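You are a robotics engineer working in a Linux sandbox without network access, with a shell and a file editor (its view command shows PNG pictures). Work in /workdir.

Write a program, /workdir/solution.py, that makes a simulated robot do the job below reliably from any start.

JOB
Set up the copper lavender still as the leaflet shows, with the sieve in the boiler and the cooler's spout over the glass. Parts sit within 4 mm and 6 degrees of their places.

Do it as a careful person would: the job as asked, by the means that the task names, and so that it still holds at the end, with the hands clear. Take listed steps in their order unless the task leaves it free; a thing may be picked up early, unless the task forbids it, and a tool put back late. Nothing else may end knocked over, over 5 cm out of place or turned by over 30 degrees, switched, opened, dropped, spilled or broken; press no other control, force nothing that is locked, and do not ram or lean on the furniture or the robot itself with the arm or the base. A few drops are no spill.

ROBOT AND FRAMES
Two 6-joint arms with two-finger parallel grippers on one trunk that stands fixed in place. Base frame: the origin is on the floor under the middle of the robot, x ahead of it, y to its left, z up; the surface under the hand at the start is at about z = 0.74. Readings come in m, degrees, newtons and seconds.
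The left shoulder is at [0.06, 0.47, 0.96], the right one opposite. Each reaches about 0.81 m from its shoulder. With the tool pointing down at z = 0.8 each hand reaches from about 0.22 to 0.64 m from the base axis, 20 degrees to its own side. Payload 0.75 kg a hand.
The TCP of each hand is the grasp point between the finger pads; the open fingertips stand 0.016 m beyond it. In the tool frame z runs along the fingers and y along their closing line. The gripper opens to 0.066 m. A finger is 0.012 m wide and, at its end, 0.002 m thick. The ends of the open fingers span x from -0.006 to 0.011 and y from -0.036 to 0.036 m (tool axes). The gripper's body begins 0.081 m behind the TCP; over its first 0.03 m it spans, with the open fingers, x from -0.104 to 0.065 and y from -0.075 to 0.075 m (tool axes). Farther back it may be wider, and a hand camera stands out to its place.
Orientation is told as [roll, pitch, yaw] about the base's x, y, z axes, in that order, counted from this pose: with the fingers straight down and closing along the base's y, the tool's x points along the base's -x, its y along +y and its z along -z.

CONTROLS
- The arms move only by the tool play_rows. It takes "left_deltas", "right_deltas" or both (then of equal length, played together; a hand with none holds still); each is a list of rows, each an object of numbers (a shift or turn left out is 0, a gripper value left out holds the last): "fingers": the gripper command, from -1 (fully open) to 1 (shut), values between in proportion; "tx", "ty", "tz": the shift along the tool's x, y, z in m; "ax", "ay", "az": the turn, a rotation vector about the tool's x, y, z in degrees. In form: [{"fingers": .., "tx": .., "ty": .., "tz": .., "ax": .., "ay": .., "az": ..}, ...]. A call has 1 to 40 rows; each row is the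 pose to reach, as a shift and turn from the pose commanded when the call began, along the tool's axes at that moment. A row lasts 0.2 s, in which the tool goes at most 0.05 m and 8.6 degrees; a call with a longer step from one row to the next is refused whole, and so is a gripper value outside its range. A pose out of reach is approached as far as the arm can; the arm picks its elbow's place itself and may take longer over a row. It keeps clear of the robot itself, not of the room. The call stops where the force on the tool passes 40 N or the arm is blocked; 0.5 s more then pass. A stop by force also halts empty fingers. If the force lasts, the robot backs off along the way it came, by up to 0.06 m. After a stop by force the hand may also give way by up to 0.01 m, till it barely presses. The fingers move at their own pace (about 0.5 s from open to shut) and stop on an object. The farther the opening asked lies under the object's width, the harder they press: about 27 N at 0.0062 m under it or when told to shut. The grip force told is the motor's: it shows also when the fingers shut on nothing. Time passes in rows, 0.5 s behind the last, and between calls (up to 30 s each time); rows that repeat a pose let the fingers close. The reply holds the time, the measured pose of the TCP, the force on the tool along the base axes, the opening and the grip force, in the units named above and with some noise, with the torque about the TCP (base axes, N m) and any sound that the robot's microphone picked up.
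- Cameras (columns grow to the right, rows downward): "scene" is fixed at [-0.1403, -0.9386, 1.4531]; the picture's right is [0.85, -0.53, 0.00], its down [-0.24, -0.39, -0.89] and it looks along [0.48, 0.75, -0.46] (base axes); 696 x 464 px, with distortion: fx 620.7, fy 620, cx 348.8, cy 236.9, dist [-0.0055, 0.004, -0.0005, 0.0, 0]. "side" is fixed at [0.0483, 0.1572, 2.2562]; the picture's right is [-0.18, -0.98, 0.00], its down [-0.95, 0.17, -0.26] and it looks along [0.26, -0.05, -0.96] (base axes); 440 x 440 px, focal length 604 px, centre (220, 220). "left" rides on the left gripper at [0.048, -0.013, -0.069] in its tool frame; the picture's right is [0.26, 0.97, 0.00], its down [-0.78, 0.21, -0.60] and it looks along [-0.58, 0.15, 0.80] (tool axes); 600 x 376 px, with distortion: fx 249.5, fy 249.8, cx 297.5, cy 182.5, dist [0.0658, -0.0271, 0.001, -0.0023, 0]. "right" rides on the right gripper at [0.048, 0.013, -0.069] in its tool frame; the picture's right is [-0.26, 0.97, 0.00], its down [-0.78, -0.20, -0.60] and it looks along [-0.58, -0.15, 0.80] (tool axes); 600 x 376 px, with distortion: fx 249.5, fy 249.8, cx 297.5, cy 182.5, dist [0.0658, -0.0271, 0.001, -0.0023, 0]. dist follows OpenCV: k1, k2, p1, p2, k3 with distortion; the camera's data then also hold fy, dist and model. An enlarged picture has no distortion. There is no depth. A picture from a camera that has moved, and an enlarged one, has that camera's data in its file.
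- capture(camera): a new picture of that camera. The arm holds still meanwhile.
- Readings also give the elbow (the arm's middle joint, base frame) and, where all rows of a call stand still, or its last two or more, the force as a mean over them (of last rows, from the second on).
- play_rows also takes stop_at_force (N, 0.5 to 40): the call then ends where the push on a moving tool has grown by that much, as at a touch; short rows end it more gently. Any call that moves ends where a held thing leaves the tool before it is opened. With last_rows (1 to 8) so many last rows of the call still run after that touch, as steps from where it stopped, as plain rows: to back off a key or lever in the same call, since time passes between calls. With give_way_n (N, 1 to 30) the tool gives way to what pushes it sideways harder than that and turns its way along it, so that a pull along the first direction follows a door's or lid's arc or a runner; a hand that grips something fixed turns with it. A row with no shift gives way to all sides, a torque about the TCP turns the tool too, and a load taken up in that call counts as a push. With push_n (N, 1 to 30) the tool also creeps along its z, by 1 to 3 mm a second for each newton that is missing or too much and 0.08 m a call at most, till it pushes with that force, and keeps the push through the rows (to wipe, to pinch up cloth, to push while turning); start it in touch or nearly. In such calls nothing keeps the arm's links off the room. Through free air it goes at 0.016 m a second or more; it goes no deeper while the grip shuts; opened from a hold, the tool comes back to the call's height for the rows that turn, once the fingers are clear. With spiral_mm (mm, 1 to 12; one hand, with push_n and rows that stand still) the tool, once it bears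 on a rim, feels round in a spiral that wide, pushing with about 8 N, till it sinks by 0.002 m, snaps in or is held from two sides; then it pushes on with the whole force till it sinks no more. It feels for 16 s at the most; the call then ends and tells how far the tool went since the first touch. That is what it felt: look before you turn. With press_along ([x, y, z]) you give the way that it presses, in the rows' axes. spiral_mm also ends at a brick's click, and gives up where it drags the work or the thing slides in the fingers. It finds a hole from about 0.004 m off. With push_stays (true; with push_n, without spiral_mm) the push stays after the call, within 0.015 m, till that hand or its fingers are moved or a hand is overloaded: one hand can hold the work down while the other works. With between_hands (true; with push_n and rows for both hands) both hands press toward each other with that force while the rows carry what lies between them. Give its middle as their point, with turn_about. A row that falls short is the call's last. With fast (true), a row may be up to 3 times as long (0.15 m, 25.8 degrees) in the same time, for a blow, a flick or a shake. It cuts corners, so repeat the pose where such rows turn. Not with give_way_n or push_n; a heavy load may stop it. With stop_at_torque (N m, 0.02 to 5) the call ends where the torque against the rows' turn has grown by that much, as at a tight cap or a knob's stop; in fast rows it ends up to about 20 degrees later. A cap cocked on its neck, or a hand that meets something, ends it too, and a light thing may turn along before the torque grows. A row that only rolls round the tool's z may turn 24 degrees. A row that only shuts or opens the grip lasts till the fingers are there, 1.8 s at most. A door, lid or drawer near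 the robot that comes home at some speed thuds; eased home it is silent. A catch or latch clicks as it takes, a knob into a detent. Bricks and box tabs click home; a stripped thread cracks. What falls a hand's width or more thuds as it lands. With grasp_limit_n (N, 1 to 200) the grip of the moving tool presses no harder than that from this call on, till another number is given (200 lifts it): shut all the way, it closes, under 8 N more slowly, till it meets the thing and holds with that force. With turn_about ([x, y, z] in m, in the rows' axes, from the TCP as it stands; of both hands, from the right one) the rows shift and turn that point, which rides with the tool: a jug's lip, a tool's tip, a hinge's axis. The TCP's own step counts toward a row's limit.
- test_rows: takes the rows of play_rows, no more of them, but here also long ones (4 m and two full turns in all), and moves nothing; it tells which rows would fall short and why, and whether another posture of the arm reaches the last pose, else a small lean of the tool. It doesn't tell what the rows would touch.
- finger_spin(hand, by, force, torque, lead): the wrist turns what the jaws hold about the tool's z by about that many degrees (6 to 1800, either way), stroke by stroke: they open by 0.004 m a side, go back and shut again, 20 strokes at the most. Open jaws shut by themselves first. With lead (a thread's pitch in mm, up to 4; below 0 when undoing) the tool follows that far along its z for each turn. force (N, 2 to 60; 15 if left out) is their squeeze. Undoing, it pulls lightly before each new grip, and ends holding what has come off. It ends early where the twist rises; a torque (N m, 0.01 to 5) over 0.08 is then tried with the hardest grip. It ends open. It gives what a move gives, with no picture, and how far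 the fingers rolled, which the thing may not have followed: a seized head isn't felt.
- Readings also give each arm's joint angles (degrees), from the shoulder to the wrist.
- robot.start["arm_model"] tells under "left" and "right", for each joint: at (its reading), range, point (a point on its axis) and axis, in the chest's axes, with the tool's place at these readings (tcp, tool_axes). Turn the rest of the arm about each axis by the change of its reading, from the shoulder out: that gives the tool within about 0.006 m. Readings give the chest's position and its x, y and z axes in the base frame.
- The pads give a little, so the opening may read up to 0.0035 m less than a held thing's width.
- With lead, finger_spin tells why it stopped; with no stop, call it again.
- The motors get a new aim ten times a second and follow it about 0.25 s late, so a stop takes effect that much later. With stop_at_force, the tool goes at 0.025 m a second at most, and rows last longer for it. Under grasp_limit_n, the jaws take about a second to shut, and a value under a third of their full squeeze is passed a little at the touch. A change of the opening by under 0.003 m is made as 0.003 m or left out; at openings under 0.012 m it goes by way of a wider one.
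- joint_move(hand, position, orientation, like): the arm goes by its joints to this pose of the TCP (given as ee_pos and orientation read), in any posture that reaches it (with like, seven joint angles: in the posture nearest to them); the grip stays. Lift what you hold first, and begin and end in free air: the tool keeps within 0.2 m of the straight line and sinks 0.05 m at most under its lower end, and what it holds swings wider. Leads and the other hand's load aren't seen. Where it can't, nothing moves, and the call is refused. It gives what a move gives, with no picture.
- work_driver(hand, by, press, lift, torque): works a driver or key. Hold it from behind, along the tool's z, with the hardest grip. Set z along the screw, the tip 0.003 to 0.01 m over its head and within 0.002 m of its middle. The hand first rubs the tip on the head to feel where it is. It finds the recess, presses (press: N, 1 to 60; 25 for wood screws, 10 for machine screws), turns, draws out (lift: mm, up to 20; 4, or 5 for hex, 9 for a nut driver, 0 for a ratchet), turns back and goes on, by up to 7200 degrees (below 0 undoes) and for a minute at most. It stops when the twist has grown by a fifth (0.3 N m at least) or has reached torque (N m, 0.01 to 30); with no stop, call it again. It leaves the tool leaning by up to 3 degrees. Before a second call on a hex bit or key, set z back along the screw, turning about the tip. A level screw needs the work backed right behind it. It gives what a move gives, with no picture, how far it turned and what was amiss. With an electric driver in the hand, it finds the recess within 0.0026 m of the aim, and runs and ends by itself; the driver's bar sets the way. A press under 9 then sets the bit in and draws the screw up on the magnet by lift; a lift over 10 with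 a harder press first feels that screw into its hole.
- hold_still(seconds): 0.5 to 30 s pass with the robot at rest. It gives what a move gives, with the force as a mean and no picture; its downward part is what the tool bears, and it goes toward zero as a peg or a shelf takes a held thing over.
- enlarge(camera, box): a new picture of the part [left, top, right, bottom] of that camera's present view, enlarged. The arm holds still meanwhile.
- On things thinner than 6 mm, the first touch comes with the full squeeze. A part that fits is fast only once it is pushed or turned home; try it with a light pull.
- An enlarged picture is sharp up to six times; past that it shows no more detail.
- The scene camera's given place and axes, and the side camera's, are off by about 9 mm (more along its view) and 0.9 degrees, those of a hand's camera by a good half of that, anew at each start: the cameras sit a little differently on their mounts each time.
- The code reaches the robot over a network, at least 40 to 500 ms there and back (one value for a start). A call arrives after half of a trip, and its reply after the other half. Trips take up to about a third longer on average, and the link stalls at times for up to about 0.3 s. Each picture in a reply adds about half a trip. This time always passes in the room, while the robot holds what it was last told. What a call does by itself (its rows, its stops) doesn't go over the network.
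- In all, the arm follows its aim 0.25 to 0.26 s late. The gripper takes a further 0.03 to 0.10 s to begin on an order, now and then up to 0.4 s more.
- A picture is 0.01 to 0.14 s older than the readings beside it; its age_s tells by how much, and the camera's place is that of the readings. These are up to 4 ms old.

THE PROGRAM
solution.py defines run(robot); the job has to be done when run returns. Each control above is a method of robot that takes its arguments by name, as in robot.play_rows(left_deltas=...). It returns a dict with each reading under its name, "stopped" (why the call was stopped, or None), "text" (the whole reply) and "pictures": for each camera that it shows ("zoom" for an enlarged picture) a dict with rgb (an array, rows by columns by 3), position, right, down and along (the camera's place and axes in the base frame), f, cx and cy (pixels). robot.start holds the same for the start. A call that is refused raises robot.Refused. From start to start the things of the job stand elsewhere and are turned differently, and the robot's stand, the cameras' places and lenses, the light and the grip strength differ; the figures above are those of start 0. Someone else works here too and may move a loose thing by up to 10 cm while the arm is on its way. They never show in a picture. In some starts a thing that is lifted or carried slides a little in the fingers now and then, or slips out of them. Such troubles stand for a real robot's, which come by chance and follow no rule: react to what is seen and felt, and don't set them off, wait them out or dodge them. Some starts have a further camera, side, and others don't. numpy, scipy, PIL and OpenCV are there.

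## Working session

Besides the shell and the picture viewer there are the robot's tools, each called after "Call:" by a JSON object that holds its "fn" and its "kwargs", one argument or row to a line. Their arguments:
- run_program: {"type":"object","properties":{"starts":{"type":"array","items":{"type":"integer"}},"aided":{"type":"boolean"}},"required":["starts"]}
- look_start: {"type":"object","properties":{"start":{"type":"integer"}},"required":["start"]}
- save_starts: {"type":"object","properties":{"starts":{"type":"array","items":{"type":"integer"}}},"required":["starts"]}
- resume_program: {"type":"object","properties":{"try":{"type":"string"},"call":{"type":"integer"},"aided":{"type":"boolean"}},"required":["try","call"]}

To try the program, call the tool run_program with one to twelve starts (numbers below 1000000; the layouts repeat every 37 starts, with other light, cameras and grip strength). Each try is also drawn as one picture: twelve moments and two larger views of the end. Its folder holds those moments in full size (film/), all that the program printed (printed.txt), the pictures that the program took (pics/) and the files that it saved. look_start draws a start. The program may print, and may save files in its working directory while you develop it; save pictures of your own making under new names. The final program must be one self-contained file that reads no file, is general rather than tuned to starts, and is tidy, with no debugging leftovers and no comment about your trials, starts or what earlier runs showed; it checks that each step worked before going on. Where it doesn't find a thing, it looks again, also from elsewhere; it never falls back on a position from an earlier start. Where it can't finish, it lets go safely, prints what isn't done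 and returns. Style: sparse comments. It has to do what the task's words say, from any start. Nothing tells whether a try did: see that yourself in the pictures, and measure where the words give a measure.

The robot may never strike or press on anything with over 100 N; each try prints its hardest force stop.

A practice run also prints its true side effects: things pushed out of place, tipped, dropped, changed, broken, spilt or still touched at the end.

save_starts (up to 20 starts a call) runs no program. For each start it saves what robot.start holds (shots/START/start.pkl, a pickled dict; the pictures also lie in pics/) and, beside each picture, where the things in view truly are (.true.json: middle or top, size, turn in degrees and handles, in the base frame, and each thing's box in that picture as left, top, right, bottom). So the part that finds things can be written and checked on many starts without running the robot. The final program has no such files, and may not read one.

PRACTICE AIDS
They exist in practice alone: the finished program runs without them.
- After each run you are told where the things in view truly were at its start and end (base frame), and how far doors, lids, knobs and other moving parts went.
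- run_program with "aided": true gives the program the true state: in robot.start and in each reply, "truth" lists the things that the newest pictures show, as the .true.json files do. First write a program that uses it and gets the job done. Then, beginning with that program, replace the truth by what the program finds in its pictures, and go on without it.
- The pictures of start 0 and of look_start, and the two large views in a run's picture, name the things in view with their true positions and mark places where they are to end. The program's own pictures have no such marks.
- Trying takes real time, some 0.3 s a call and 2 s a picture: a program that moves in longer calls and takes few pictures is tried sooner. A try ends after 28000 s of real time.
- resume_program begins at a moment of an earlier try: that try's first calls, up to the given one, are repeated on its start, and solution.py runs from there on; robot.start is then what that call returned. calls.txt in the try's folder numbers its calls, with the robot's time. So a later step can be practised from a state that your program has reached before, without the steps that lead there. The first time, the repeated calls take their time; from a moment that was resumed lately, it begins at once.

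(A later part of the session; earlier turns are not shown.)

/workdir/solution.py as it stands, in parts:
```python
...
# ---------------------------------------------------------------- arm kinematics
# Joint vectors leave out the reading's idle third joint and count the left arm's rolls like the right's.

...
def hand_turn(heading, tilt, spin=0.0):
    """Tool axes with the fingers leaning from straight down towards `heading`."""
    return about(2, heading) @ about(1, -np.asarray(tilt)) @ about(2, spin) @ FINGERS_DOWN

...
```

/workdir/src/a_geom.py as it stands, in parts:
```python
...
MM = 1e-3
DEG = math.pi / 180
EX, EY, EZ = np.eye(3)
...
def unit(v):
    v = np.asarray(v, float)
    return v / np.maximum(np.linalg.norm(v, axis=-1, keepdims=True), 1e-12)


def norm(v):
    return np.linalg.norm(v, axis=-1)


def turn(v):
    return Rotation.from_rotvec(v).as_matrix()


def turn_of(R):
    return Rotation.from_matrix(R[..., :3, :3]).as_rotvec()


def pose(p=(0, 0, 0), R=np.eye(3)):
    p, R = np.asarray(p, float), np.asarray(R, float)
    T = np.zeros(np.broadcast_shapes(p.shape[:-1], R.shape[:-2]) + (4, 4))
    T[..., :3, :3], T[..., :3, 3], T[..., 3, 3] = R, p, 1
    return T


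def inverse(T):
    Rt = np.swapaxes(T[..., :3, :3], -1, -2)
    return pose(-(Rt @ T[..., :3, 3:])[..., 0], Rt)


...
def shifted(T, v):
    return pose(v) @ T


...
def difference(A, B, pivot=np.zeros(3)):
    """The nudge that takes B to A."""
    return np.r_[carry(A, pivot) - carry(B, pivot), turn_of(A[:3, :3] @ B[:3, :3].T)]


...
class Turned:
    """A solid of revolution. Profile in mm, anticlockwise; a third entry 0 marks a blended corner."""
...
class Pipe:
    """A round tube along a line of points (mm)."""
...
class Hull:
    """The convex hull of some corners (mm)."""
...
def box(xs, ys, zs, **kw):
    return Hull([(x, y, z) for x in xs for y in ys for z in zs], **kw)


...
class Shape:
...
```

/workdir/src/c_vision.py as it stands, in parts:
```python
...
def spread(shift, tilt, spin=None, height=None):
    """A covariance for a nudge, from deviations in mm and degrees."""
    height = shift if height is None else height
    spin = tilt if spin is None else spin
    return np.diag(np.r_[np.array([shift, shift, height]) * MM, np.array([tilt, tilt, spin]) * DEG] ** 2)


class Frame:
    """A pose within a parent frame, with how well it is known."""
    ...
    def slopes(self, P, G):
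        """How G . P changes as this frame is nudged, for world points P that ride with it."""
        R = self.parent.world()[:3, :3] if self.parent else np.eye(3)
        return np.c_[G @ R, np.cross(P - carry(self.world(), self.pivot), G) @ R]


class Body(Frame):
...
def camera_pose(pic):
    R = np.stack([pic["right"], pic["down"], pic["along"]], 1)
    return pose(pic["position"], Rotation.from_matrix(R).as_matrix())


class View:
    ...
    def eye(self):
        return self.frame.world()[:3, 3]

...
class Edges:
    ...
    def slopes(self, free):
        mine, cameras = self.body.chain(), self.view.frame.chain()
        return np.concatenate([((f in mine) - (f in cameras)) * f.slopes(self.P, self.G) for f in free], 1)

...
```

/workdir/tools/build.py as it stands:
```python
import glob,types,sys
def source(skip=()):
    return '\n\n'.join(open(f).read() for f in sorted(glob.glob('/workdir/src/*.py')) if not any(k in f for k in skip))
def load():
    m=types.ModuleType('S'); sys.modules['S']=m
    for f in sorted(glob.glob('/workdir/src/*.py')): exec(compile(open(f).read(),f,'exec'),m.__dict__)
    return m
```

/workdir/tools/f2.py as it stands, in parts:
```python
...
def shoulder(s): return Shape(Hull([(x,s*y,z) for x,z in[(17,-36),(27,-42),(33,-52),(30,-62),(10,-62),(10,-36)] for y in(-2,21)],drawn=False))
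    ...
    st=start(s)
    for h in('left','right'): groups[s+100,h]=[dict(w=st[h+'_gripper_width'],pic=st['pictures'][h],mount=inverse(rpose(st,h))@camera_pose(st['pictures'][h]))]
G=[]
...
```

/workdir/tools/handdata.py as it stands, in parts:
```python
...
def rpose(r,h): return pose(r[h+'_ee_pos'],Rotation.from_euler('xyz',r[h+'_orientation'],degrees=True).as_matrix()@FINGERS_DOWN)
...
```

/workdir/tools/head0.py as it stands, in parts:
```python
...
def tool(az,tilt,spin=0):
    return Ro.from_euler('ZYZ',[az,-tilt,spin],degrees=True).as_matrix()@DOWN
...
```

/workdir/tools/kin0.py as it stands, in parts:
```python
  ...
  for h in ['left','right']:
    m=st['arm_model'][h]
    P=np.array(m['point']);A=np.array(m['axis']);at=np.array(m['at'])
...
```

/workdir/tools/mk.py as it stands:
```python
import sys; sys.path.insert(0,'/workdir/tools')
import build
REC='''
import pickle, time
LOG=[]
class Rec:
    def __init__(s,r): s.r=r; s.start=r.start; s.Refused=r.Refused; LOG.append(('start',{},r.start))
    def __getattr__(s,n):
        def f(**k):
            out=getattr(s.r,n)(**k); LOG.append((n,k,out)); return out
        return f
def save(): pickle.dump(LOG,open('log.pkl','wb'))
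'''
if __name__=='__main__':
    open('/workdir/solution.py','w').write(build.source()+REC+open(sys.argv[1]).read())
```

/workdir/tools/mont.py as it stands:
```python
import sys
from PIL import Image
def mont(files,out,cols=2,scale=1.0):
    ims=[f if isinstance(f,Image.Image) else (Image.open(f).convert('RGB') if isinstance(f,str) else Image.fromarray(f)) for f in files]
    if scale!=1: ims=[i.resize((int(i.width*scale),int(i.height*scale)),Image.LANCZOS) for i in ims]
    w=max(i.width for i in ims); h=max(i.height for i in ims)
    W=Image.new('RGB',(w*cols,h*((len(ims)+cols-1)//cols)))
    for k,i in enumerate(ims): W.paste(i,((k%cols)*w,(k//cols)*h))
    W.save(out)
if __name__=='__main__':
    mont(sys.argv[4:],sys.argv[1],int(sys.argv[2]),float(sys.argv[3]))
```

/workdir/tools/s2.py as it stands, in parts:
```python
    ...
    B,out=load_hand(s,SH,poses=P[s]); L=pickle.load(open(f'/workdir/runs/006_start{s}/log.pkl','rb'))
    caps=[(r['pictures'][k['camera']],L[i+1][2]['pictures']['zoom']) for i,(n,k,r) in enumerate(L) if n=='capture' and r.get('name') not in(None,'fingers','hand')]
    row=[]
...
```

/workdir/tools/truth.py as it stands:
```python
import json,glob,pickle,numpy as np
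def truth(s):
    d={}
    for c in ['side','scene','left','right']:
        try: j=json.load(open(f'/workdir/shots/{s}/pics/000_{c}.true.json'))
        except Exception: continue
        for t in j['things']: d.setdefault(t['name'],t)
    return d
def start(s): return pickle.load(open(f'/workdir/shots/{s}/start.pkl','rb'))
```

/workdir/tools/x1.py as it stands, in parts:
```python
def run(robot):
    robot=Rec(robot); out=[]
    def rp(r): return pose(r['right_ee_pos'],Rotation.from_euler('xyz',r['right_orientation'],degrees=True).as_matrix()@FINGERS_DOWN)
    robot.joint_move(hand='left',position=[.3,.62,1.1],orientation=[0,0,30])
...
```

View /workdir/view/a.png

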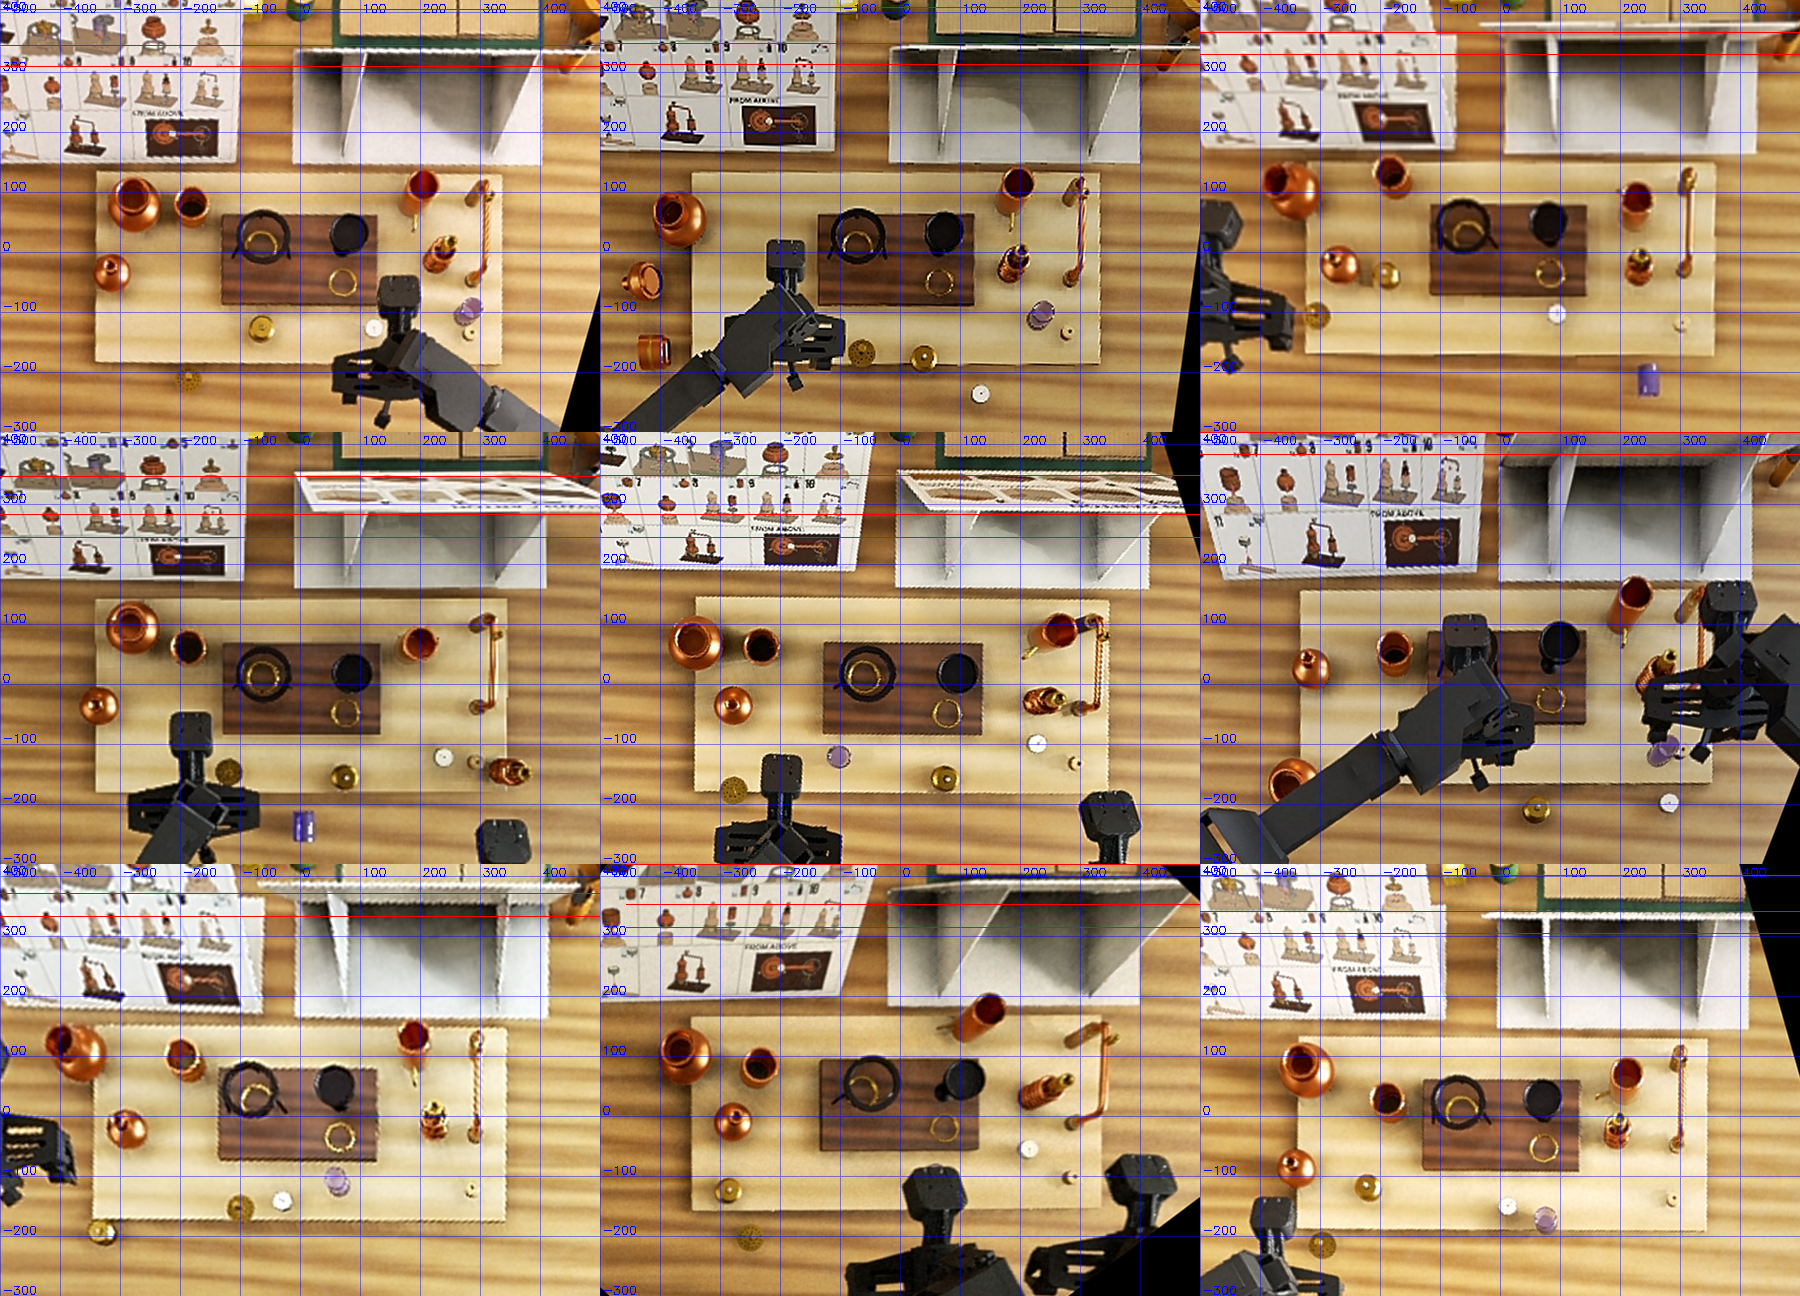

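```bash
cd /workdir; cat > src/b_shapes.py <<'E'
# ---------------------------------------------------------------- the kit (mm)

TABLE_Z = 0.74
TRIPOD, PEDESTAL, GLASS_RING = (18, 65), (18, -70), (-40, -70)


def placed(x, y, z, yaw=0):
    return pose(np.array([x, y, z]) * MM, turn(EZ * yaw * DEG))


def arc(x, z, r, start, end):
    return [(x + r * math.cos(a), 0, z + r * math.sin(a)) for a in np.linspace(start, end, 7) * DEG]


def post(r, top, at):
    return Turned([(0, 12), (r, 12), (r, top), (0, top)], (*at, 0))


def leg(a):
    x, y = math.cos(a * DEG), math.sin(a * DEG)
    return Pipe([(TRIPOD[0] + r * x, TRIPOD[1] + r * y, z) for r, z in ((42.2, 62), (49.7, 17))], 2.75)


def plug(x, z):
    return Turned([(0, 0), (4.5, 0), (6, 1.5), (6, 12), (9, 12), (9, 15.8), (0, 15.8)], (x, 0, z))


def helix():
    t = np.linspace(0, 5.9, 150)
    return Pipe(np.c_[19 * np.cos(2 * math.pi * t), 19 * np.sin(2 * math.pi * t), 7.4 + 8.7 * t], 2.35, step=2)


BOARD = Shape(box((-159.8, 159.8), (-339.8, 339.8), (0.2, 11.8), step=5),
              post(12.8, 26, (-20, -290)), post(12.8, 64, (115, -290)), post(11.8, 28, (-110, -285)))
STAND = Shape(
    box((-74.6, 74.6), (-129.6, 129.6), (0.4, 15.6)), leg(0), leg(110), leg(-110),
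    Turned([(21.8, 16), (25.8, 16, 0), (25.8, 20), (23.2, 20), (21.8, 18.5, 0)], (*TRIPOD, 0)),
    Turned([(18.8, 16), (22.8, 16, 0), (22.8, 20), (20.3, 20), (18.8, 18.5, 0)], (*GLASS_RING, 0)),
    Turned([(33.7, 62.3), (43.8, 62.3), (43.8, 68.1), (35.7, 68.1), (33.7, 66.1)], (*TRIPOD, 0)),
    Turned([(0, 16), (15.9, 16), (6.8, 24), (6.8, 76), (30.8, 76), (30.8, 87.2), (28.7, 87.2), (26.7, 85.2),
            (26.7, 81), (0, 81)], (*PEDESTAL, 0)))
STAND_ON_BOARD = placed(10, 0, 12)
NECK_ON_POSTS = placed(-20, -290, 14)
EASELS = Shape(Hull([(x, y, z) for x, z in ((176, 0), (215, 285), (450, 285), (450, 0)) for y in (-520, 620)],
                    drawn=False))


class Kind:
    """A part: it sits at `seat` on the thing named `on`, `depth` deep, and balances about `balance`.
    Each grip is (radius, middle, axis, how far along the fingers it lies, cost)."""

    def __init__(self, solids, on, seat, depth, balance, grips, round=True):
        self.shape, self.on, self.seat, self.depth = Shape(*solids), on, seat, depth * MM
        self.balance, self.grips, self.round = np.array(balance) * MM, grips, round


def girth(r, z, reach=9, cost=0.0):
    return r, (0, 0, z), EZ, reach, cost


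KIT = {
    "spirit burner": Kind(
        [Turned([(0, 0), (20, 0), (21, 1), (21, 18), (16, 23), (6, 23), (5, 28), (2.8, 28), (2.2, 34), (0, 34)])],
        "stand", placed(*TRIPOD, 16), 4, (0, 0, 11),
        [girth(21, 11), girth(5.5, 26.5, 14, 0.5), girth(2.6, 31.5, 13.5, 2.0)]),
    "collecting glass": Kind(
        [Turned([(0, 0), (17, 0), (18, 1.5), (18, 48), (15, 48), (15, 4), (0, 4)])],
        "stand", placed(*GLASS_RING, 16), 4, (0, 0, 21), [girth(18, 36), girth(18, 24, cost=0.3)]),
    "boiler": Kind(
        [Turned([(0, 0), (31, 0), (33, 2), (33, 4), (40.2, 6.9, 0), (43.6, 13, 0), (43.6, 27, 0), (40.1, 38.2, 0),
                 (27.9, 46.3), (27.9, 64.2), (25.5, 64.2), (24.1, 62.5), (24.1, 50.2), (18, 50.2), (18, 47, 0),
                 (30, 30, 0), (30, 5, 0), (0, 5)])],
        "stand", placed(*TRIPOD, 64), 4, (0, 0, 27), [girth(28, 56, 11)]),
    "sieve": Kind(
        [Turned([(0, 0), (21.6, 0), (22.9, 1.5), (22.9, 2.8), (2.9, 2.8), (2.9, 19), (5, 19), (6.5, 20.6),
                 (6.5, 32, 0), (5, 33.8), (0, 33.8)])],
        "boiler", placed(0, 0, 50), 14, (0, 0, 9), [girth(6.5, 26.5, 10)]),
    "column": Kind(
        [Turned([(21.4, 0), (22, 0), (23.4, 1.6), (23.4, 8), (27.8, 8), (27.8, 24), (28.4, 27, 0), (27.8, 30),
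                 (27.8, 46.1), (25.5, 46.1), (24.1, 44.4), (24.1, 8.2), (21.4, 8.2)])],
        "boiler", placed(0, 0, 56), 28, (0, 0, 23), [girth(28, 34), girth(28, 23, cost=0.3)]),
    "onion head": Kind(
        [Turned([(0, 8.2), (21.6, 8.2), (21.6, 0), (22, 0), (23.4, 1.4), (23.4, 8), (27.8, 8), (27.8, 11.2, 0),
                 (31.1, 18.3, 0), (31.1, 26, 0), (25.2, 35.8, 0), (14.7, 42, 0), (10.8, 44.3), (10.8, 60.2),
                 (8.6, 60.2), (6.6, 58.2), (6.6, 44.3), (0, 44.3)])],
        "column", placed(0, 0, 38), 8, (0, 0, 24), [girth(11, 52.5, 10), girth(31, 22, 11, 2.5)]),
    "cooler": Kind(
        [Turned([(0, 0), (24.5, 0), (25.9, 1.4), (25.9, 69.8), (26.8, 70.9, 0), (26.1, 72.2), (23.8, 72.2),
                 (22.6, 70.4), (22.6, 4), (0, 4)]),
         Pipe([(24, 0, 15.7), (43.5, 0, 14.1), (48, 0, 9.4), (49.7, 0, 1.9)], 2.4)],
        "stand", placed(*PEDESTAL, 81, 180), 6, (1, 0, 32), [girth(26, 58), girth(26, 40, cost=0.4)], round=False),
    "cooling coil": Kind(
        [Turned([(0, 0), (20.1, 0), (21.3, 1.8), (21.3, 4), (3.8, 4), (3.8, 65.5), (8.7, 65.5, 0), (10.85, 68.4, 0),
                 (10.85, 78.6), (10.85, 94.3), (8.5, 94.3), (6.6, 92.2), (6.6, 78.2), (0, 78.2)]), helix()],
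        "cooler", placed(0, 0, 4), 68, (0, 0, 42), [girth(11, 84), girth(21.3, 42, cost=0.8)]),
    "swan neck": Kind(
        [Pipe([(0, 0, 15)] + arc(12.5, 55.7, 12.5, 180, 93) + arc(127, 66.5, 8, 93, 0) + [(135, 0, 53)], 5.4),
         plug(0, 0), plug(135, 38),
         Turned([(0, 79), (6.6, 79, 0), (6.6, 96), (4.6, 96), (3.2, 94.2), (3.2, 80), (0, 80)], (105, 0, 0))],
        "cooling coil", None, 12, (62, 0, 60),
        [(5.4, (x, 0, 67.6 + 0.054 * x), unit([1, 0, 0.054]), 8, cost) for x, cost in ((62, 0), (44, 1), (80, 1))],
        round=False),
    "thermometer": Kind(
        [Turned([(0, 0), (1, 0), (2.5, 2.5), (2.5, 14), (14, 14), (15, 15.2), (15, 24.6, 0), (14.1, 26.1), (0, 26.1)])],
        "swan neck", placed(105, 0, 82), 14, (0, 0, 19), [girth(15, 20, 11)]),
}


# ---------------------------------------------------------------- the hand (mm, tool axes)

FULL_OPENING = 0.066
PAD_X = 4.0
FINGER_SECTIONS = [(16, (-0.7, 9.2), (0.05, 1.8)), (-40, (-20.8, 20.5), (5.6, 26.4))]


def finger(side):
    blade = [(x, side * y, z) for z, xs, ys in FINGER_SECTIONS for x in xs for y in ys]
    root = [(x, side * y, z) for x, z in ((-22, -39), (21.5, -39), (29, -49), (29, -57), (22, -72), (-30, -72))
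            for y in (4, 32)]
    return Shape(Hull(blade, step=1.0), Hull(root, drawn=False))


def finger_points(side):
    out = []
    for back in (0, 3, 6, 10, 14, 19, 24, 30, 36, 43, 50, 58, 67, 77):
        x0, x1 = -0.7 - 0.36 * back, 9.2 + 0.29 * back
        y0, y1 = 0.1 * back, min(1.8 + 0.44 * back, 30)
        out += [(x0 + a * (x1 - x0), side * (y0 + b * (y1 - y0)), 16 - back, 0)
                for a in (0, 0.5, 1) for b in (0, 0.5, 1) if (a, b) != (0.5, 0.5)]
    return np.array(out) * MM


FINGERS = {side: finger(side) for side in (-1, 1)}
FINGER_BALLS = {side: finger_points(side) for side in (-1, 1)}
PALM_BALLS = np.array(
    [(x, y, -90, 17) for x in (-12, 14) for y in range(-66, 67, 22)]
    + [(x, y, z, 15) for x in (38, 57) for y in (-15, 15) for z in (-77, -95)]
    + [(x, y, z, 17) for x in (-42, -70, -97) for y in (-14, 14) for z in (-102, -126)]
    + [(0, 0, z, 44) for z in (-125, -150, -175, -200)]) * MM


def hand_balls(opening):
    """Balls (x, y, z, radius) that fill the hand."""
    return np.concatenate([PALM_BALLS] + [b + [0, side * opening / 2, 0, 0] for side, b in FINGER_BALLS.items()])
E
cat > src/d_arm.py <<'E'
# ---------------------------------------------------------------- arms
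# Joint vectors leave out the reading's idle third joint and count the left arm's rolls like the right's.

UPPER_ARM = np.array([0.0595, 0, 0.3])
FOREARM, WRIST_TO_TCP = 0.3, 0.1997
JOINT_LOW = np.array([-150, -95, 23, -160, 9, -170]) * DEG
JOINT_HIGH = np.array([150, 65, 165, 160, 121, 170]) * DEG
FINGERS_DOWN = np.diag([-1.0, 1.0, -1.0])
FRICTION = np.array([0.12, 0.85, 0.52, 0.22, 0.36, 0.25]) * DEG
SOFTNESS = np.array([0, 0.13, 0.11, 0.8, 0.45, 1.0]) * DEG


class Trouble(Exception):
    """A step did not go as planned."""


def about(axis, a):
    a = np.asarray(a, float)
    i, j = (axis + 1) % 3, (axis + 2) % 3
    R = np.zeros(a.shape + (3, 3))
    R[..., axis, axis] = 1
    R[..., i, i] = R[..., j, j] = np.cos(a)
    R[..., j, i], R[..., i, j] = np.sin(a), -np.sin(a)
    return R


def links(q):
    """Elbow, wrist, tool pose and joint axes at the joints q, seen from the shoulder."""
    R, turns, axes = np.eye(3), [], []
    for k, axis in enumerate((2, 1, 1, 2, 1, 2)):
        R = R @ about(axis, q[..., k])
        turns.append(R)
        axes.append(R[..., axis])
    elbow = turns[1] @ UPPER_ARM
    wrist = elbow + turns[2][..., 2] * FOREARM
    return elbow, wrist, pose(wrist + R[..., 2] * WRIST_TO_TCP, R), np.stack(axes, -2)


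def joints_for(T):
    """Joints for tool poses seen from the shoulder, with the elbow up and the wrist bent."""
    w = T[..., :3, 3] - WRIST_TO_TCP * T[..., :3, 2]
    upper, lean = norm(UPPER_ARM), math.atan2(UPPER_ARM[0], UPPER_ARM[2])
    c = ((w * w).sum(-1) - upper ** 2 - FOREARM ** 2) / (2 * upper * FOREARM)
    bend = np.arccos(np.clip(c, -1, 1))
    q1 = np.arctan2(w[..., 1], w[..., 0])
    q2 = (np.arctan2(norm(w[..., :2]), w[..., 2]) - lean
          - np.arctan2(FOREARM * np.sin(bend), upper + FOREARM * np.cos(bend)))
    M = np.swapaxes(about(2, q1) @ about(1, q2 + lean + bend), -1, -2) @ T[..., :3, :3]
    return np.stack([q1, q2, lean + bend, np.arctan2(M[..., 1, 2], M[..., 0, 2]),
                     np.arccos(np.clip(M[..., 2, 2], -1, 1)), np.arctan2(M[..., 2, 1], -M[..., 2, 0])], -1)


def weight_on(q):
    """Roughly the torque that the arm's own weight puts on each joint."""
    elbow, wrist, T, axes = links(q)
    hand = 0.9 * (0.075 * T[..., :3, 2] - 0.012 * T[..., :3, 0])
    forearm = hand + 1.35 * (wrist - elbow)
    whole = forearm + 2.36 * elbow
    return (np.cross(np.stack([whole, whole, forearm, hand, hand, hand], -2), -9.8 * EZ) * axes).sum(-1)


def hand_turn(heading, tilt, spin=0.0):
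    """Tool axes with the fingers leaning from straight down towards `heading`."""
    return about(2, heading) @ about(1, -np.asarray(tilt)) @ about(2, spin) @ FINGERS_DOWN


def between(A, B, shares):
    """Poses on the straight way from A to B."""
    d = difference(B, A) * np.asarray(shares)[:, None]
    return pose(A[:3, 3] + d[:, :3], turn(d[:, 3:]) @ A[:3, :3])


def offset(x):
    return pose(x[..., :3], turn(x[..., 3:6]))


class Arm:
    """One arm. Its readings are some degrees off, so a model of their errors is learnt from its camera:
    joint offsets, give under weight, the shoulder's place, the tool's, and a part that drifts as it moves."""

    DRIFT = np.r_[[0.7 * MM] * 3, [0.2 * DEG] * 3]
    ERRORS = np.r_[np.array([1.5, 1.5, 1.5, 3.5, 3.5, 3.5]) * DEG, np.array([0, 0.15, 0.25, 0.7, 0.7, 0.7]) * DEG,
                   np.array([8, 8, 8]) * MM, np.array([0.5, 0.5, 0.5]) * DEG,
                   np.array([2.5, 2.5, 2.5]) * MM, np.array([0.5, 0.5, 0.5]) * DEG, DRIFT]

    def __init__(self, robot, name):
        self.robot, self.name, self.side = robot, name, 1 if name == "left" else -1
        start = robot.start
        self.shoulder = np.array(start["chest position"]) + start["arm_model"][name]["point"][1]
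        self.x, self.P = np.zeros(len(self.ERRORS)), np.diag(self.ERRORS ** 2)
        self.push = {1: np.zeros(6), -1: np.zeros(6)}
        self.command = self.reading(start)
        self.q, self.held = joints_for(self.command), None
        self.told_mount = inverse(shifted(self.command, self.shoulder)) @ camera_pose(start["pictures"][name])
        self.mount = Frame(self.told_mount.copy(), cov=spread(5, 0.5))
        self.aim_opening = FULL_OPENING
        self.take(start)

    def reading(self, reply):
        R = Rotation.from_euler("xyz", reply[self.name + "_orientation"], degrees=True).as_matrix()
        return pose(reply[self.name + "_ee_pos"] - self.shoulder, R @ FINGERS_DOWN)

    def take(self, reply):
        self.opening = reply[self.name + "_gripper_width"]
        self.squeeze = reply[self.name + "_grasp_force"]
        self.moved_to(joints_for(self.reading(reply)))

    def moved_to(self, q):
        kept = math.exp(-0.02 - norm(q - self.q) / (25 * DEG))
        decay = np.r_[np.ones(24), [kept] * 6]
        self.x, self.P = self.x * decay, self.P * np.outer(decay, decay)
        self.P[24:, 24:] += np.diag(self.DRIFT ** 2 * (1 - kept ** 2))
        self.q = q
        self.renew()

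    def renew(self):
        T = self.place(self.q)
        near = self.place(self.q, self.x + 1e-6 * np.eye(len(self.x)))
        self.slopes = np.c_[near[:, :3, 3] - T[:3, 3], turn_of(near[:, :3, :3] @ T[:3, :3].T)].T / 1e-6
        self.tool = Frame(T, cov=self.slopes @ self.P @ self.slopes.T)
        if self.held:
            self.held.parent = self.tool

    def learn(self, seen):
        """Takes in the tool's pose and spread as fitted to a picture."""
        gain = self.P @ self.slopes.T @ np.linalg.inv(self.tool.cov)
        self.x = self.x + gain @ difference(seen.T, self.tool.T)
        self.P = self.P - gain @ (self.tool.cov - seen.cov) @ gain.T
        self.P = (self.P + self.P.T) / 2
        self.renew()

    def place(self, q, x=None):
        """Where the tool truly is at the read joints q."""
        x = self.x if x is None else x
        T = links(q + x[..., :6] + x[..., 6:12] * weight_on(q))[2]
        return shifted(offset(x[..., 12:18]) @ T @ offset(x[..., 18:24] + x[..., 24:]), self.shoulder)

    def joints(self, T):
        """The joints to read with the tool truly at T."""
        x = self.x
        q = joints_for(inverse(offset(x[12:18])) @ shifted(T, -self.shoulder) @ inverse(offset(x[18:24] + x[24:])))
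        stretched = q[..., 2] < 11.3 * DEG
        q = q - x[:6]
        q = q - x[6:12] * weight_on(q - x[6:12] * weight_on(q))
        q[..., 2] = np.where(stretched, 0, q[..., 2])
        return q

    def fingers(self, tool=None):
        return [Body("finger", FINGERS[s], pose(EY * s * self.opening / 2), tool or self.tool) for s in (-1, 1)]

    def play(self, commands, openings=None):
        """Plays commanded poses, splitting steps that are too long for a row."""
        rows, last = [], self.command
        for k, T in enumerate(commands):
            d = difference(T, last)
            n = int(max(norm(d[:3]) / 0.048, norm(d[3:]) / (8.2 * DEG))) + 1
            self.aim_opening = self.aim_opening if openings is None else openings[k]
            rows += [(M, self.aim_opening) for M in between(last, T, np.arange(1, n + 1) / n)]
            last = T
        for k in range(0, len(rows), 40):
            deltas = []
            for T, opening in rows[k:k + 40]:
                D = inverse(self.command) @ T
                values = np.r_[D[:3, 3], turn_of(D) / DEG, np.clip(1 - 2 * opening / FULL_OPENING, -1, 1)]
                deltas.append(dict(zip(("tx", "ty", "tz", "ax", "ay", "az", "fingers"), values.tolist())))
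            reply = self.robot.play_rows(**{self.name + "_deltas": deltas})
            self.command = T
            self.take(reply)
            if reply["stopped"]:
                self.command = self.reading(reply)
                raise Trouble(f"the {self.name} arm stopped: {reply['stopped']}")

    def follow(self, Q, free=True):
        """Moves through the joint rows Q. Each joint's command leads it by its friction and then relaxes;
        in free air the lead is corrected by how far off the joint ends."""
        Q = np.r_[self.q[None], Q]
        steps = np.diff(Q, axis=0)
        ways = np.sign(steps) * (np.abs(steps).sum(0) > 0.02 * DEG)
        ways = np.r_[ways[:1], ways, ways[-1:], ways[-1:], np.zeros((1, 6))]
        Q = np.r_[Q, Q[-1:], Q[-1:], Q[-1:]]
        lead = ways * FRICTION + (1 + ways) / 2 * self.push[1] + (1 - ways) / 2 * self.push[-1]
        self.play(links(Q - SOFTNESS * weight_on(Q) + lead)[2])
        if free:
            miss = np.clip(Q[-1] - self.q, -0.5 * DEG, 0.5 * DEG)
            for way in (1, -1):
                self.push[way] = np.clip(self.push[way] + 0.6 * miss * (ways[-2] == way), -1.5 * DEG, 1.5 * DEG)

    def go(self, T, speed=0.1, free=True):
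        """Moves the tool straight to T."""
        d = difference(T, self.tool.T)
        n = int(max(norm(d[:3]), norm(d[3:]) * 0.2) / speed / 0.2) + 1
        s = np.arange(1, n + 1) / n
        Q = self.joints(between(self.tool.T, T, s if n < 3 else (1 - np.cos(math.pi * s)) / 2))
        if (Q[:, 2] < JOINT_LOW[2] - 8 * DEG).any() or np.abs(np.diff(np.r_[self.q[None], Q], axis=0)).max() > 1:
            raise Trouble(f"the {self.name} arm can't go straight there")
        self.follow(Q, free)

    def set_opening(self, opening, step=0.008):
        n = int(abs(opening - self.opening) / step) + 1
        self.play([self.command] * (n + 1), np.r_[np.linspace(self.opening, opening, n + 1)[1:], opening])

    def jump(self, T):
        """Goes to T by the robot's own joint move, which also tells what is commanded."""
        q = np.insert(self.joints(T), 2, 0) / DEG * (np.array([-1, 1, 1, 1, -1, 1, -1]) if self.side > 0 else 1)
        angles = Rotation.from_matrix(T[:3, :3] @ FINGERS_DOWN).as_euler("xyz", degrees=True)
        self.take(self.robot.joint_move(hand=self.name, position=T[:3, 3].tolist(), orientation=angles.tolist(),
                                        like=q.tolist()))
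        self.command = shifted(T, -self.shoulder)
E
cat > tools/x2.py <<'E'
def run(robot):
    robot=Rec(robot); out=[]; rng=np.random.default_rng(0)
    L,R=Arm(robot,'left'),Arm(robot,'right')
    L.jump(pose([.3,.62,1.1],hand_turn(30*DEG,0))); R.jump(pose([.35,-.4,1.1],hand_turn(10*DEG,10*DEG)))
    def go(T,tag,speed=.1):
        try: R.go(T,speed)
        except Trouble as e: print(e)
        out.append((tag,difference(R.tool.T,T),R.q,R.joints(T),R.push[1],R.push[-1])); return norm(out[-1][1][:3])
    for p,az,tilt,sp in[((.55,-.08,.95),38,35,0),((.42,-.15,.94),40,5,0),((.578,-.02,1.0),55,52,0),((.578,.0,.95),40,35,0)]:
        C=pose(p,hand_turn(az*DEG,tilt*DEG,sp*DEG)); print(R.joints(C)/DEG)
        go(shifted(C,EZ*.03),'far'); go(C,'down'); go(C,'fix'); go(C,'fix')
        for k in range(6):
            C=shifted(C,np.r_[rng.normal(size=2)*2,-2]*MM); go(C,'small'); go(C,'fix')
        for k in range(4): C=shifted(C,-EZ*4*MM); go(C,'desc')
        R.take(robot.hold_still(seconds=4)); out.append(('hold',difference(R.tool.T,C),R.q,R.joints(C),R.push[1],R.push[-1]))
    pickle.dump(out,open('steps.pkl','wb'))
E
python tools/mk.py tools/x2.py; cd tools; python - <<'E'
from dev import *
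print(joints_for(shifted(pose((.578,.0,.95),hand_turn(40*DEG,35*DEG)),[-.06,.47,-.96]))/DEG,joints_for(shifted(pose((.578,-.02,1.),hand_turn(55*DEG,52*DEG)),[-.06,.47,-.96]))/DEG)
print(weight_on(joints_for(shifted(pose((.55,-.08,.95),hand_turn(38*DEG,35*DEG)),[-.06,.47,-.96]))))
E
```

```text
[42.6529 60.7886 17.8484 -1.6601 66.4007  2.8384] [ 36.8947  39.4176  56.5199  24.5999  36.0346 -31.6973]
[0.     9.3937 4.3523 0.005  0.4661 0.    ]
```

```bash
cd /workdir; sed -i 's/((.578,.0,.95),40,35,0)/((.578,.0,.95),40,36.5,0)/' tools/x2.py; python tools/mk.py tools/x2.py
```

```text
(no output)
```

Call:
{"fn": "run_program", "kwargs": {
  "starts": [0,5],
  "aided": true
}}

```text
start 0: the program ran to its end; ended at 152 s after 82 calls; force stops 0; side effects: none; picture: runs/008_start0/film.png
truly, at the start (base frame, m): spirit burner middle [0.444, 0.043, 0.769], turned -78.0 degrees; boiler middle [0.645, 0.255, 0.784], turned -90.0 degrees; sieve middle [0.363, 0.164, 0.757], turned -142.0 degrees; column middle [0.64, 0.16, 0.775], turned 109.0 degrees; onion head middle [0.532, 0.291, 0.782], turned 179.0 degrees; cooler middle [0.647, -0.21, 0.788], turned -90.0 degrees; cooling coil middle [0.562, -0.248, 0.799], turned 35.0 degrees; swan neck middle [0.598, -0.31, 0.802], turned -180.0 degrees; thermometer middle [0.443, -0.141, 0.765], turned -46.0 degrees; collecting glass middle [0.47, -0.296, 0.776], turned -168.0 degrees; still stand middle [0.56, -0.02, 0.795], turned -90.0 degrees; lavender still board middle [0.55, -0.02, 0.772], turned -90.0 degrees
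truly, at the end (base frame, m): spirit burner middle [0.444, 0.043, 0.769], turned -78.0 degrees; boiler middle [0.645, 0.255, 0.784], turned -90.0 degrees; sieve middle [0.363, 0.164, 0.757], turned -142.0 degrees; column middle [0.64, 0.16, 0.775], turned 109.0 degrees; onion head middle [0.532, 0.291, 0.782], turned 179.0 degrees; cooler middle [0.647, -0.21, 0.788], turned -90.0 degrees; cooling coil middle [0.562, -0.248, 0.799], turned 35.0 degrees; swan neck middle [0.598, -0.31, 0.802], turned -180.0 degrees; thermometer middle [0.443, -0.141, 0.765], turned -46.0 degrees; collecting glass middle [0.47, -0.296, 0.776], turned -168.0 degrees; still stand middle [0.56, -0.02, 0.795], turned -90.0 degrees; lavender still board middle [0.55, -0.02, 0.772], turned -90.0 degrees; carton leaflet middle [0.826, -0.22, 0.873], turned 90.0 degrees; lavender still leaflet middle [0.824, 0.297, 0.873], turned -90.0 degrees; thyme tin middle [0.995, -0.02, 0.765], turned 90.0 degrees
[38.64137852 34.24253654 67.43748798 -0.5361788  43.32291444  0.91546833]
[41.70398507 23.30062967 80.75456934 -0.15709654 70.94706727  1.74878764]
[ 36.90327333  39.42795897  56.46299195  24.56349337  36.07336591
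 -31.6511956 ]
[42.67950517 56.39675246 27.04662147 -1.83820481 60.09933746  3.07107154]
the right arm can't go straight there
the right arm can't go straight there
the right arm can't go straight there
the right arm can't go straight there

start 5: the program ran to its end; ended at 154 s after 82 calls; force stops 0; side effects: none; picture: runs/008_start5/film.png
truly, at the start (base frame, m): spirit burner middle [0.343, 0.248, 0.757], turned -131.0 degrees; boiler middle [0.634, 0.297, 0.784], turned 81.0 degrees; sieve middle [0.367, 0.144, 0.757], turned -105.0 degrees; column middle [0.59, 0.163, 0.775], turned -90.0 degrees; onion head middle [0.524, 0.294, 0.782], turned 25.0 degrees; cooler middle [0.661, -0.242, 0.788], turned 170.0 degrees; cooling coil middle [0.545, -0.21, 0.799], turned -90.0 degrees; swan neck middle [0.598, -0.31, 0.802], turned -180.0 degrees; thermometer middle [0.44, -0.201, 0.765], turned 55.0 degrees; collecting glass middle [0.353, -0.232, 0.764], turned -106.0 degrees; still stand middle [0.56, -0.02, 0.795], turned -90.0 degrees; lavender still board middle [0.55, -0.02, 0.772], turned -90.0 degrees
truly, at the end (base frame, m): spirit burner middle [0.343, 0.248, 0.757], turned -131.0 degrees; boiler middle [0.634, 0.297, 0.784], turned 81.0 degrees; sieve middle [0.367, 0.144, 0.757], turned -105.0 degrees; column middle [0.59, 0.163, 0.775], turned -90.0 degrees; onion head middle [0.524, 0.294, 0.782], turned 25.0 degrees; cooler middle [0.661, -0.242, 0.788], turned 170.0 degrees; cooling coil middle [0.545, -0.21, 0.799], turned -90.0 degrees; swan neck middle [0.598, -0.31, 0.802], turned -180.0 degrees; thermometer middle [0.44, -0.201, 0.765], turned 55.0 degrees; collecting glass middle [0.353, -0.232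, 0.764], turned -106.0 degrees; still stand middle [0.56, -0.02, 0.795], turned -90.0 degrees; lavender still board middle [0.55, -0.02, 0.772], turned -90.0 degrees; carton leaflet middle [0.826, -0.22, 0.873], turned 90.0 degrees; lavender still leaflet middle [0.845, 0.29, 0.873], turned -90.0 degrees; thyme tin middle [0.995, -0.02, 0.765], turned 90.0 degrees
[38.63962456 34.21609661 67.50304751 -0.53510021 43.2837805   0.91349748]
[41.70298145 23.27811142 80.81018474 -0.15703539 70.91396758  1.74785362]
[ 36.90113924  39.39396105  56.54312823  24.59228738  36.03229074
 -31.68708281]
[42.6789402  56.29325532 27.26749706 -1.8399888  59.98200147  3.07477192]
the right arm can't go straight there
the right arm can't go straight there
the right arm can't go straight there
the right arm can't go straight there
```

```bash
cd /workdir/tools; cat > l3.py <<'E'
from dev import *
for d in sorted(glob.glob('/workdir/runs/*'))[-2:]:
    O=pickle.load(open(d+'/steps.pkl','rb')); print(d)
    for k in range(0,len(O),21):
        print(' '.join('%s(%.1f %.1f %.1f)'%(o[0][0],*o[1][:3]*1e3) for o in O[k:k+21]))
    E=np.array([(o[2]-o[3])/DEG for o in O if o[0] in('small','fix','desc')]); print('joint rms',E.std(0).round(2),'push',(O[-1][4]/DEG).round(2),(O[-1][5]/DEG).round(2))
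E
python l3.py
```

```text
/workdir/runs/008_start0
f(1.1 0.7 1.7) d(0.3 -0.3 -1.2) f(0.7 -0.1 -1.5) f(-1.1 -0.1 -1.5) s(-0.7 -0.9 -2.9) f(-1.0 -0.6 -1.7) s(-0.1 1.4 -0.3) f(1.4 -1.1 -0.7) s(-0.6 -0.3 -0.5) f(-0.8 0.0 1.5) s(-0.6 -0.1 2.0) f(-1.4 0.0 -1.6) s(1.0 0.2 0.3) f(0.9 0.2 0.9) s(0.2 0.1 0.0) f(0.1 0.2 0.3) d(-1.3 0.6 0.0) d(0.7 -0.3 1.2) d(0.2 -0.5 1.3) d(-0.5 -0.2 0.6) h(0.1 0.2 1.6)
f(-0.2 0.8 0.5) d(0.3 1.3 0.2) f(0.6 0.9 0.1) f(0.3 -0.7 0.2) s(0.6 -0.4 0.6) f(-0.2 0.0 -1.0) s(0.3 0.1 -0.2) f(0.2 0.1 -0.1) s(-0.3 -0.7 -0.9) f(-0.6 -0.8 -0.6) s(-0.7 1.4 -0.2) f(0.3 0.6 0.3) s(0.5 -1.2 0.4) f(-1.2 1.1 0.3) s(0.4 -0.3 0.0) f(0.4 -0.2 0.0) d(-0.1 -0.5 -0.3) d(0.2 -0.1 0.8) d(-0.1 -0.1 -0.1) d(0.1 0.2 0.0) h(0.1 0.2 0.2)
f(0.2 1.9 0.0) d(0.4 0.1 3.1) f(-1.1 0.3 0.2) f(0.1 -0.1 -1.1) s(-0.8 -0.4 1.7) f(0.9 -0.9 -0.4) s(1.0 -0.2 -3.2) f(-0.5 1.1 -0.5) s(0.3 -0.9 -2.7) f(-0.9 0.4 2.5) s(-0.6 0.2 -0.2) f(0.4 0.2 0.6) s(0.4 -1.3 0.8) f(-1.0 0.4 -0.8) s(-0.4 0.5 -1.2) f(0.5 0.0 0.3) d(0.0 0.5 1.8) d(-0.6 0.5 2.1) d(0.7 -0.2 -1.0) d(-0.1 0.2 1.1) h(-0.1 0.1 1.3)
f(-2.6 -19.7 -6.7) d(0.3 0.1 0.5) f(0.3 -1.4 -11.4) f(-0.1 -0.3 3.6) s(-0.5 -0.9 -4.6) f(-1.1 0.5 -9.9) s(-0.5 -0.0 2.5) f(-0.1 -0.4 -1.8) s(-0.9 0.4 12.2) f(0.6 -0.5 5.0) s(0.2 -1.0 -7.0) f(0.7 0.4 -7.5) s(0.2 -1.2 -8.3) f(-0.2 0.0 10.0) s(-3.1 -3.9 12.0) f(-3.1 -3.9 12.0) d(-3.1 -3.9 16.0) d(0.3 0.4 15.2) d(-0.6 0.3 10.4) d(-0.4 -0.1 7.6) h(0.3 0.4 10.5)
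joint rms [0.06 1.39 4.55 0.24 1.12 0.25] push [-0.06 -0.28 -0.48 -0.27 -0.01 -0.57] [-0.01  0.48 -0.05  0.13  0.51  0.36]
/workdir/runs/008_start5
f(0.4 1.5 2.3) d(-0.3 0.2 -1.6) f(0.6 -0.6 -2.7) f(0.5 -0.7 -0.3) s(-1.4 -1.0 -2.9) f(-0.8 -0.3 -0.6) s(1.2 -1.3 0.1) f(1.1 -1.2 0.3) s(-0.1 0.8 1.9) f(-0.3 -0.3 0.1) s(-0.9 -0.1 0.1) f(1.0 0.8 -0.1) s(0.3 0.4 0.1) f(0.1 -0.7 -0.1) s(-0.1 0.8 2.1) f(-1.0 0.3 -0.4) d(0.1 -0.8 -0.2) d(0.3 -0.0 0.1) d(-0.6 -0.6 0.0) d(0.6 -0.0 0.2) h(0.2 0.4 1.1)
f(-1.3 1.6 3.3) d(0.4 0.5 -1.3) f(-0.1 0.1 -0.5) f(-0.2 0.5 1.1) s(0.6 1.4 -0.4) f(-1.1 -0.5 0.1) s(-0.3 1.2 0.1) f(0.1 -0.5 0.1) s(-0.6 0.2 -0.8) f(-0.4 -0.1 1.3) s(-1.0 -2.0 -0.1) f(-0.6 -1.0 -0.6) s(-0.1 0.3 0.2) f(0.4 1.1 0.5) s(-0.5 -0.8 -0.3) f(0.7 1.2 -1.1) d(-0.3 0.6 -1.5) d(-0.2 -1.5 -0.3) d(0.8 0.4 0.5) d(1.1 0.9 1.7) h(1.0 1.0 1.8)
f(-0.3 -0.4 1.9) d(0.6 -0.5 0.5) f(-0.6 0.1 -0.7) f(-0.9 1.3 -2.6) s(-0.2 -0.7 0.5) f(1.0 -1.2 -0.1) s(0.3 1.5 -3.6) f(-0.3 0.8 -0.3) s(0.3 -2.0 -0.2) f(-1.7 0.2 -0.1) s(0.0 1.3 2.6) f(-1.4 -0.6 -1.7) s(-0.6 -0.3 -1.4) f(-0.1 0.4 -0.4) s(-1.1 0.8 -0.8) f(0.6 -0.3 -0.1) d(1.8 0.6 1.4) d(1.6 0.1 2.1) d(0.2 -0.9 -0.4) d(-0.1 0.3 1.0) h(-0.2 0.6 1.7)
f(-2.7 -19.2 -6.3) d(0.3 0.4 4.5) f(0.8 -0.7 -2.1) f(0.4 0.1 -4.6) s(-0.1 -0.8 2.7) f(0.6 0.6 2.6) s(0.1 0.4 6.7) f(-0.3 0.7 -1.7) s(-0.6 1.4 5.4) f(-0.1 -0.7 -4.0) s(0.9 -0.1 -0.7) f(-0.8 0.6 -4.5) s(0.3 -0.5 -3.2) f(-0.2 -0.1 2.1) s(-3.1 -4.0 4.1) f(-3.1 -4.0 4.1) d(-3.1 -4.0 8.1) d(-0.7 0.4 2.7) d(-0.4 0.1 -4.5) d(-0.1 0.3 -3.0) h(0.6 0.3 3.2)
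joint rms [0.07 1.31 4.63 0.22 1.13 0.24] push [-0.03 -0.4  -0.67  0.03 -0.13 -0.37] [-0.03  0.35  0.31  0.17  0.3   0.24]
```

```bash
cd /workdir/tools; cat > l4.py <<'E'
from dev import *
from handdata import rpose
L=pickle.load(open('/workdir/runs/008_start0/log.pkl','rb')); sh=np.array([.06,-.47,.96]); C=None
for i,(n,k,r) in enumerate(L):
    if n=='joint_move' and k['hand']=='right': C=pose(k['position'],Rotation.from_euler('xyz',k['orientation'],degrees=True).as_matrix()@FINGERS_DOWN)
    if n=='play_rows':
        Cs=[C@pose([d['tx'],d['ty'],d['tz']],turn(np.array([d['ax'],d['ay'],d['az']])*DEG)) for d in k['right_deltas']]; C=Cs[-1]
        if i>62: print(i,(joints_for(shifted(Cs[-2],-sh))/DEG)[[1,2,4]].round(1),(joints_for(shifted(C,-sh))/DEG)[[1,2,4]].round(1),np.array(r['right_joint angles'])[[1,3,5]],(joints_for(shifted(rpose(r,'right'),-sh))/DEG)[[1,2,4]].round(1),(difference(rpose(r,'right'),C)[:3]*1e3).round(1),r['text'][:0])
print(L[66][2]['text'])
E
python l4.py
```

```text
Traceback (most recent call last):
  File "/workdir/tools/l4.py", line 3, in <module>
    L=pickle.load(open('/workdir/runs/008_start0/log.pkl','rb')); sh=np.array([.06,-.47,.96]); C=None
                  ~~~~^^^^^^^^^^^^^^^^^^^^^^^^^^^^^^^^^^^^^^^^^
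FileNotFoundError: [Errno 2] No such file or directory: '/workdir/runs/008_start0/log.pkl'
```

```bash
cd /workdir; cat > tools/x3.py <<'E'
def run(robot):
    robot=Rec(robot)
    L,R=Arm(robot,'left'),Arm(robot,'right')
    L.jump(pose([.3,.62,1.1],hand_turn(30*DEG,0))); R.jump(pose([.35,-.4,1.1],hand_turn(10*DEG,10*DEG)))
    R.go(pose((.55,-.08,.97),hand_turn(38*DEG,35*DEG)))
    def q_at(e): return np.array([35,80-(e-11.2)/2-11.2-8,e,0,0,0])
    for e in[50,44,38,34,31,28,25,22,19,16,13,16,22,28,34,40,50]:
        q=q_at(e); q[4]=145-q[1]-q[2]; C=links(q*DEG)[2]
        try: R.play([C,C,C])
        except Trouble as x: print(x)
        r=LOG[-1][2]; print(q[[1,2,4]].round(1),np.array(r['right_joint angles'])[[1,3,5]],(difference(R.reading(r),C)*np.r_[[1e3]*3,[1/DEG]*3]).round(1),round(r['t'],1))
    for e in[34,28,22,16]:
        q=q_at(e); q[4]=145-q[1]-q[2]
        try: R.jump(shifted(links(q*DEG)[2],R.shoulder))
        except robot.Refused as x: print(x); continue
        r=LOG[-1][2]; print('j',q[[1,2,4]].round(1),np.array(r['right_joint angles'])[[1,3,5]])
E
python tools/mk.py tools/x3.py
```

```text
(no output)
```

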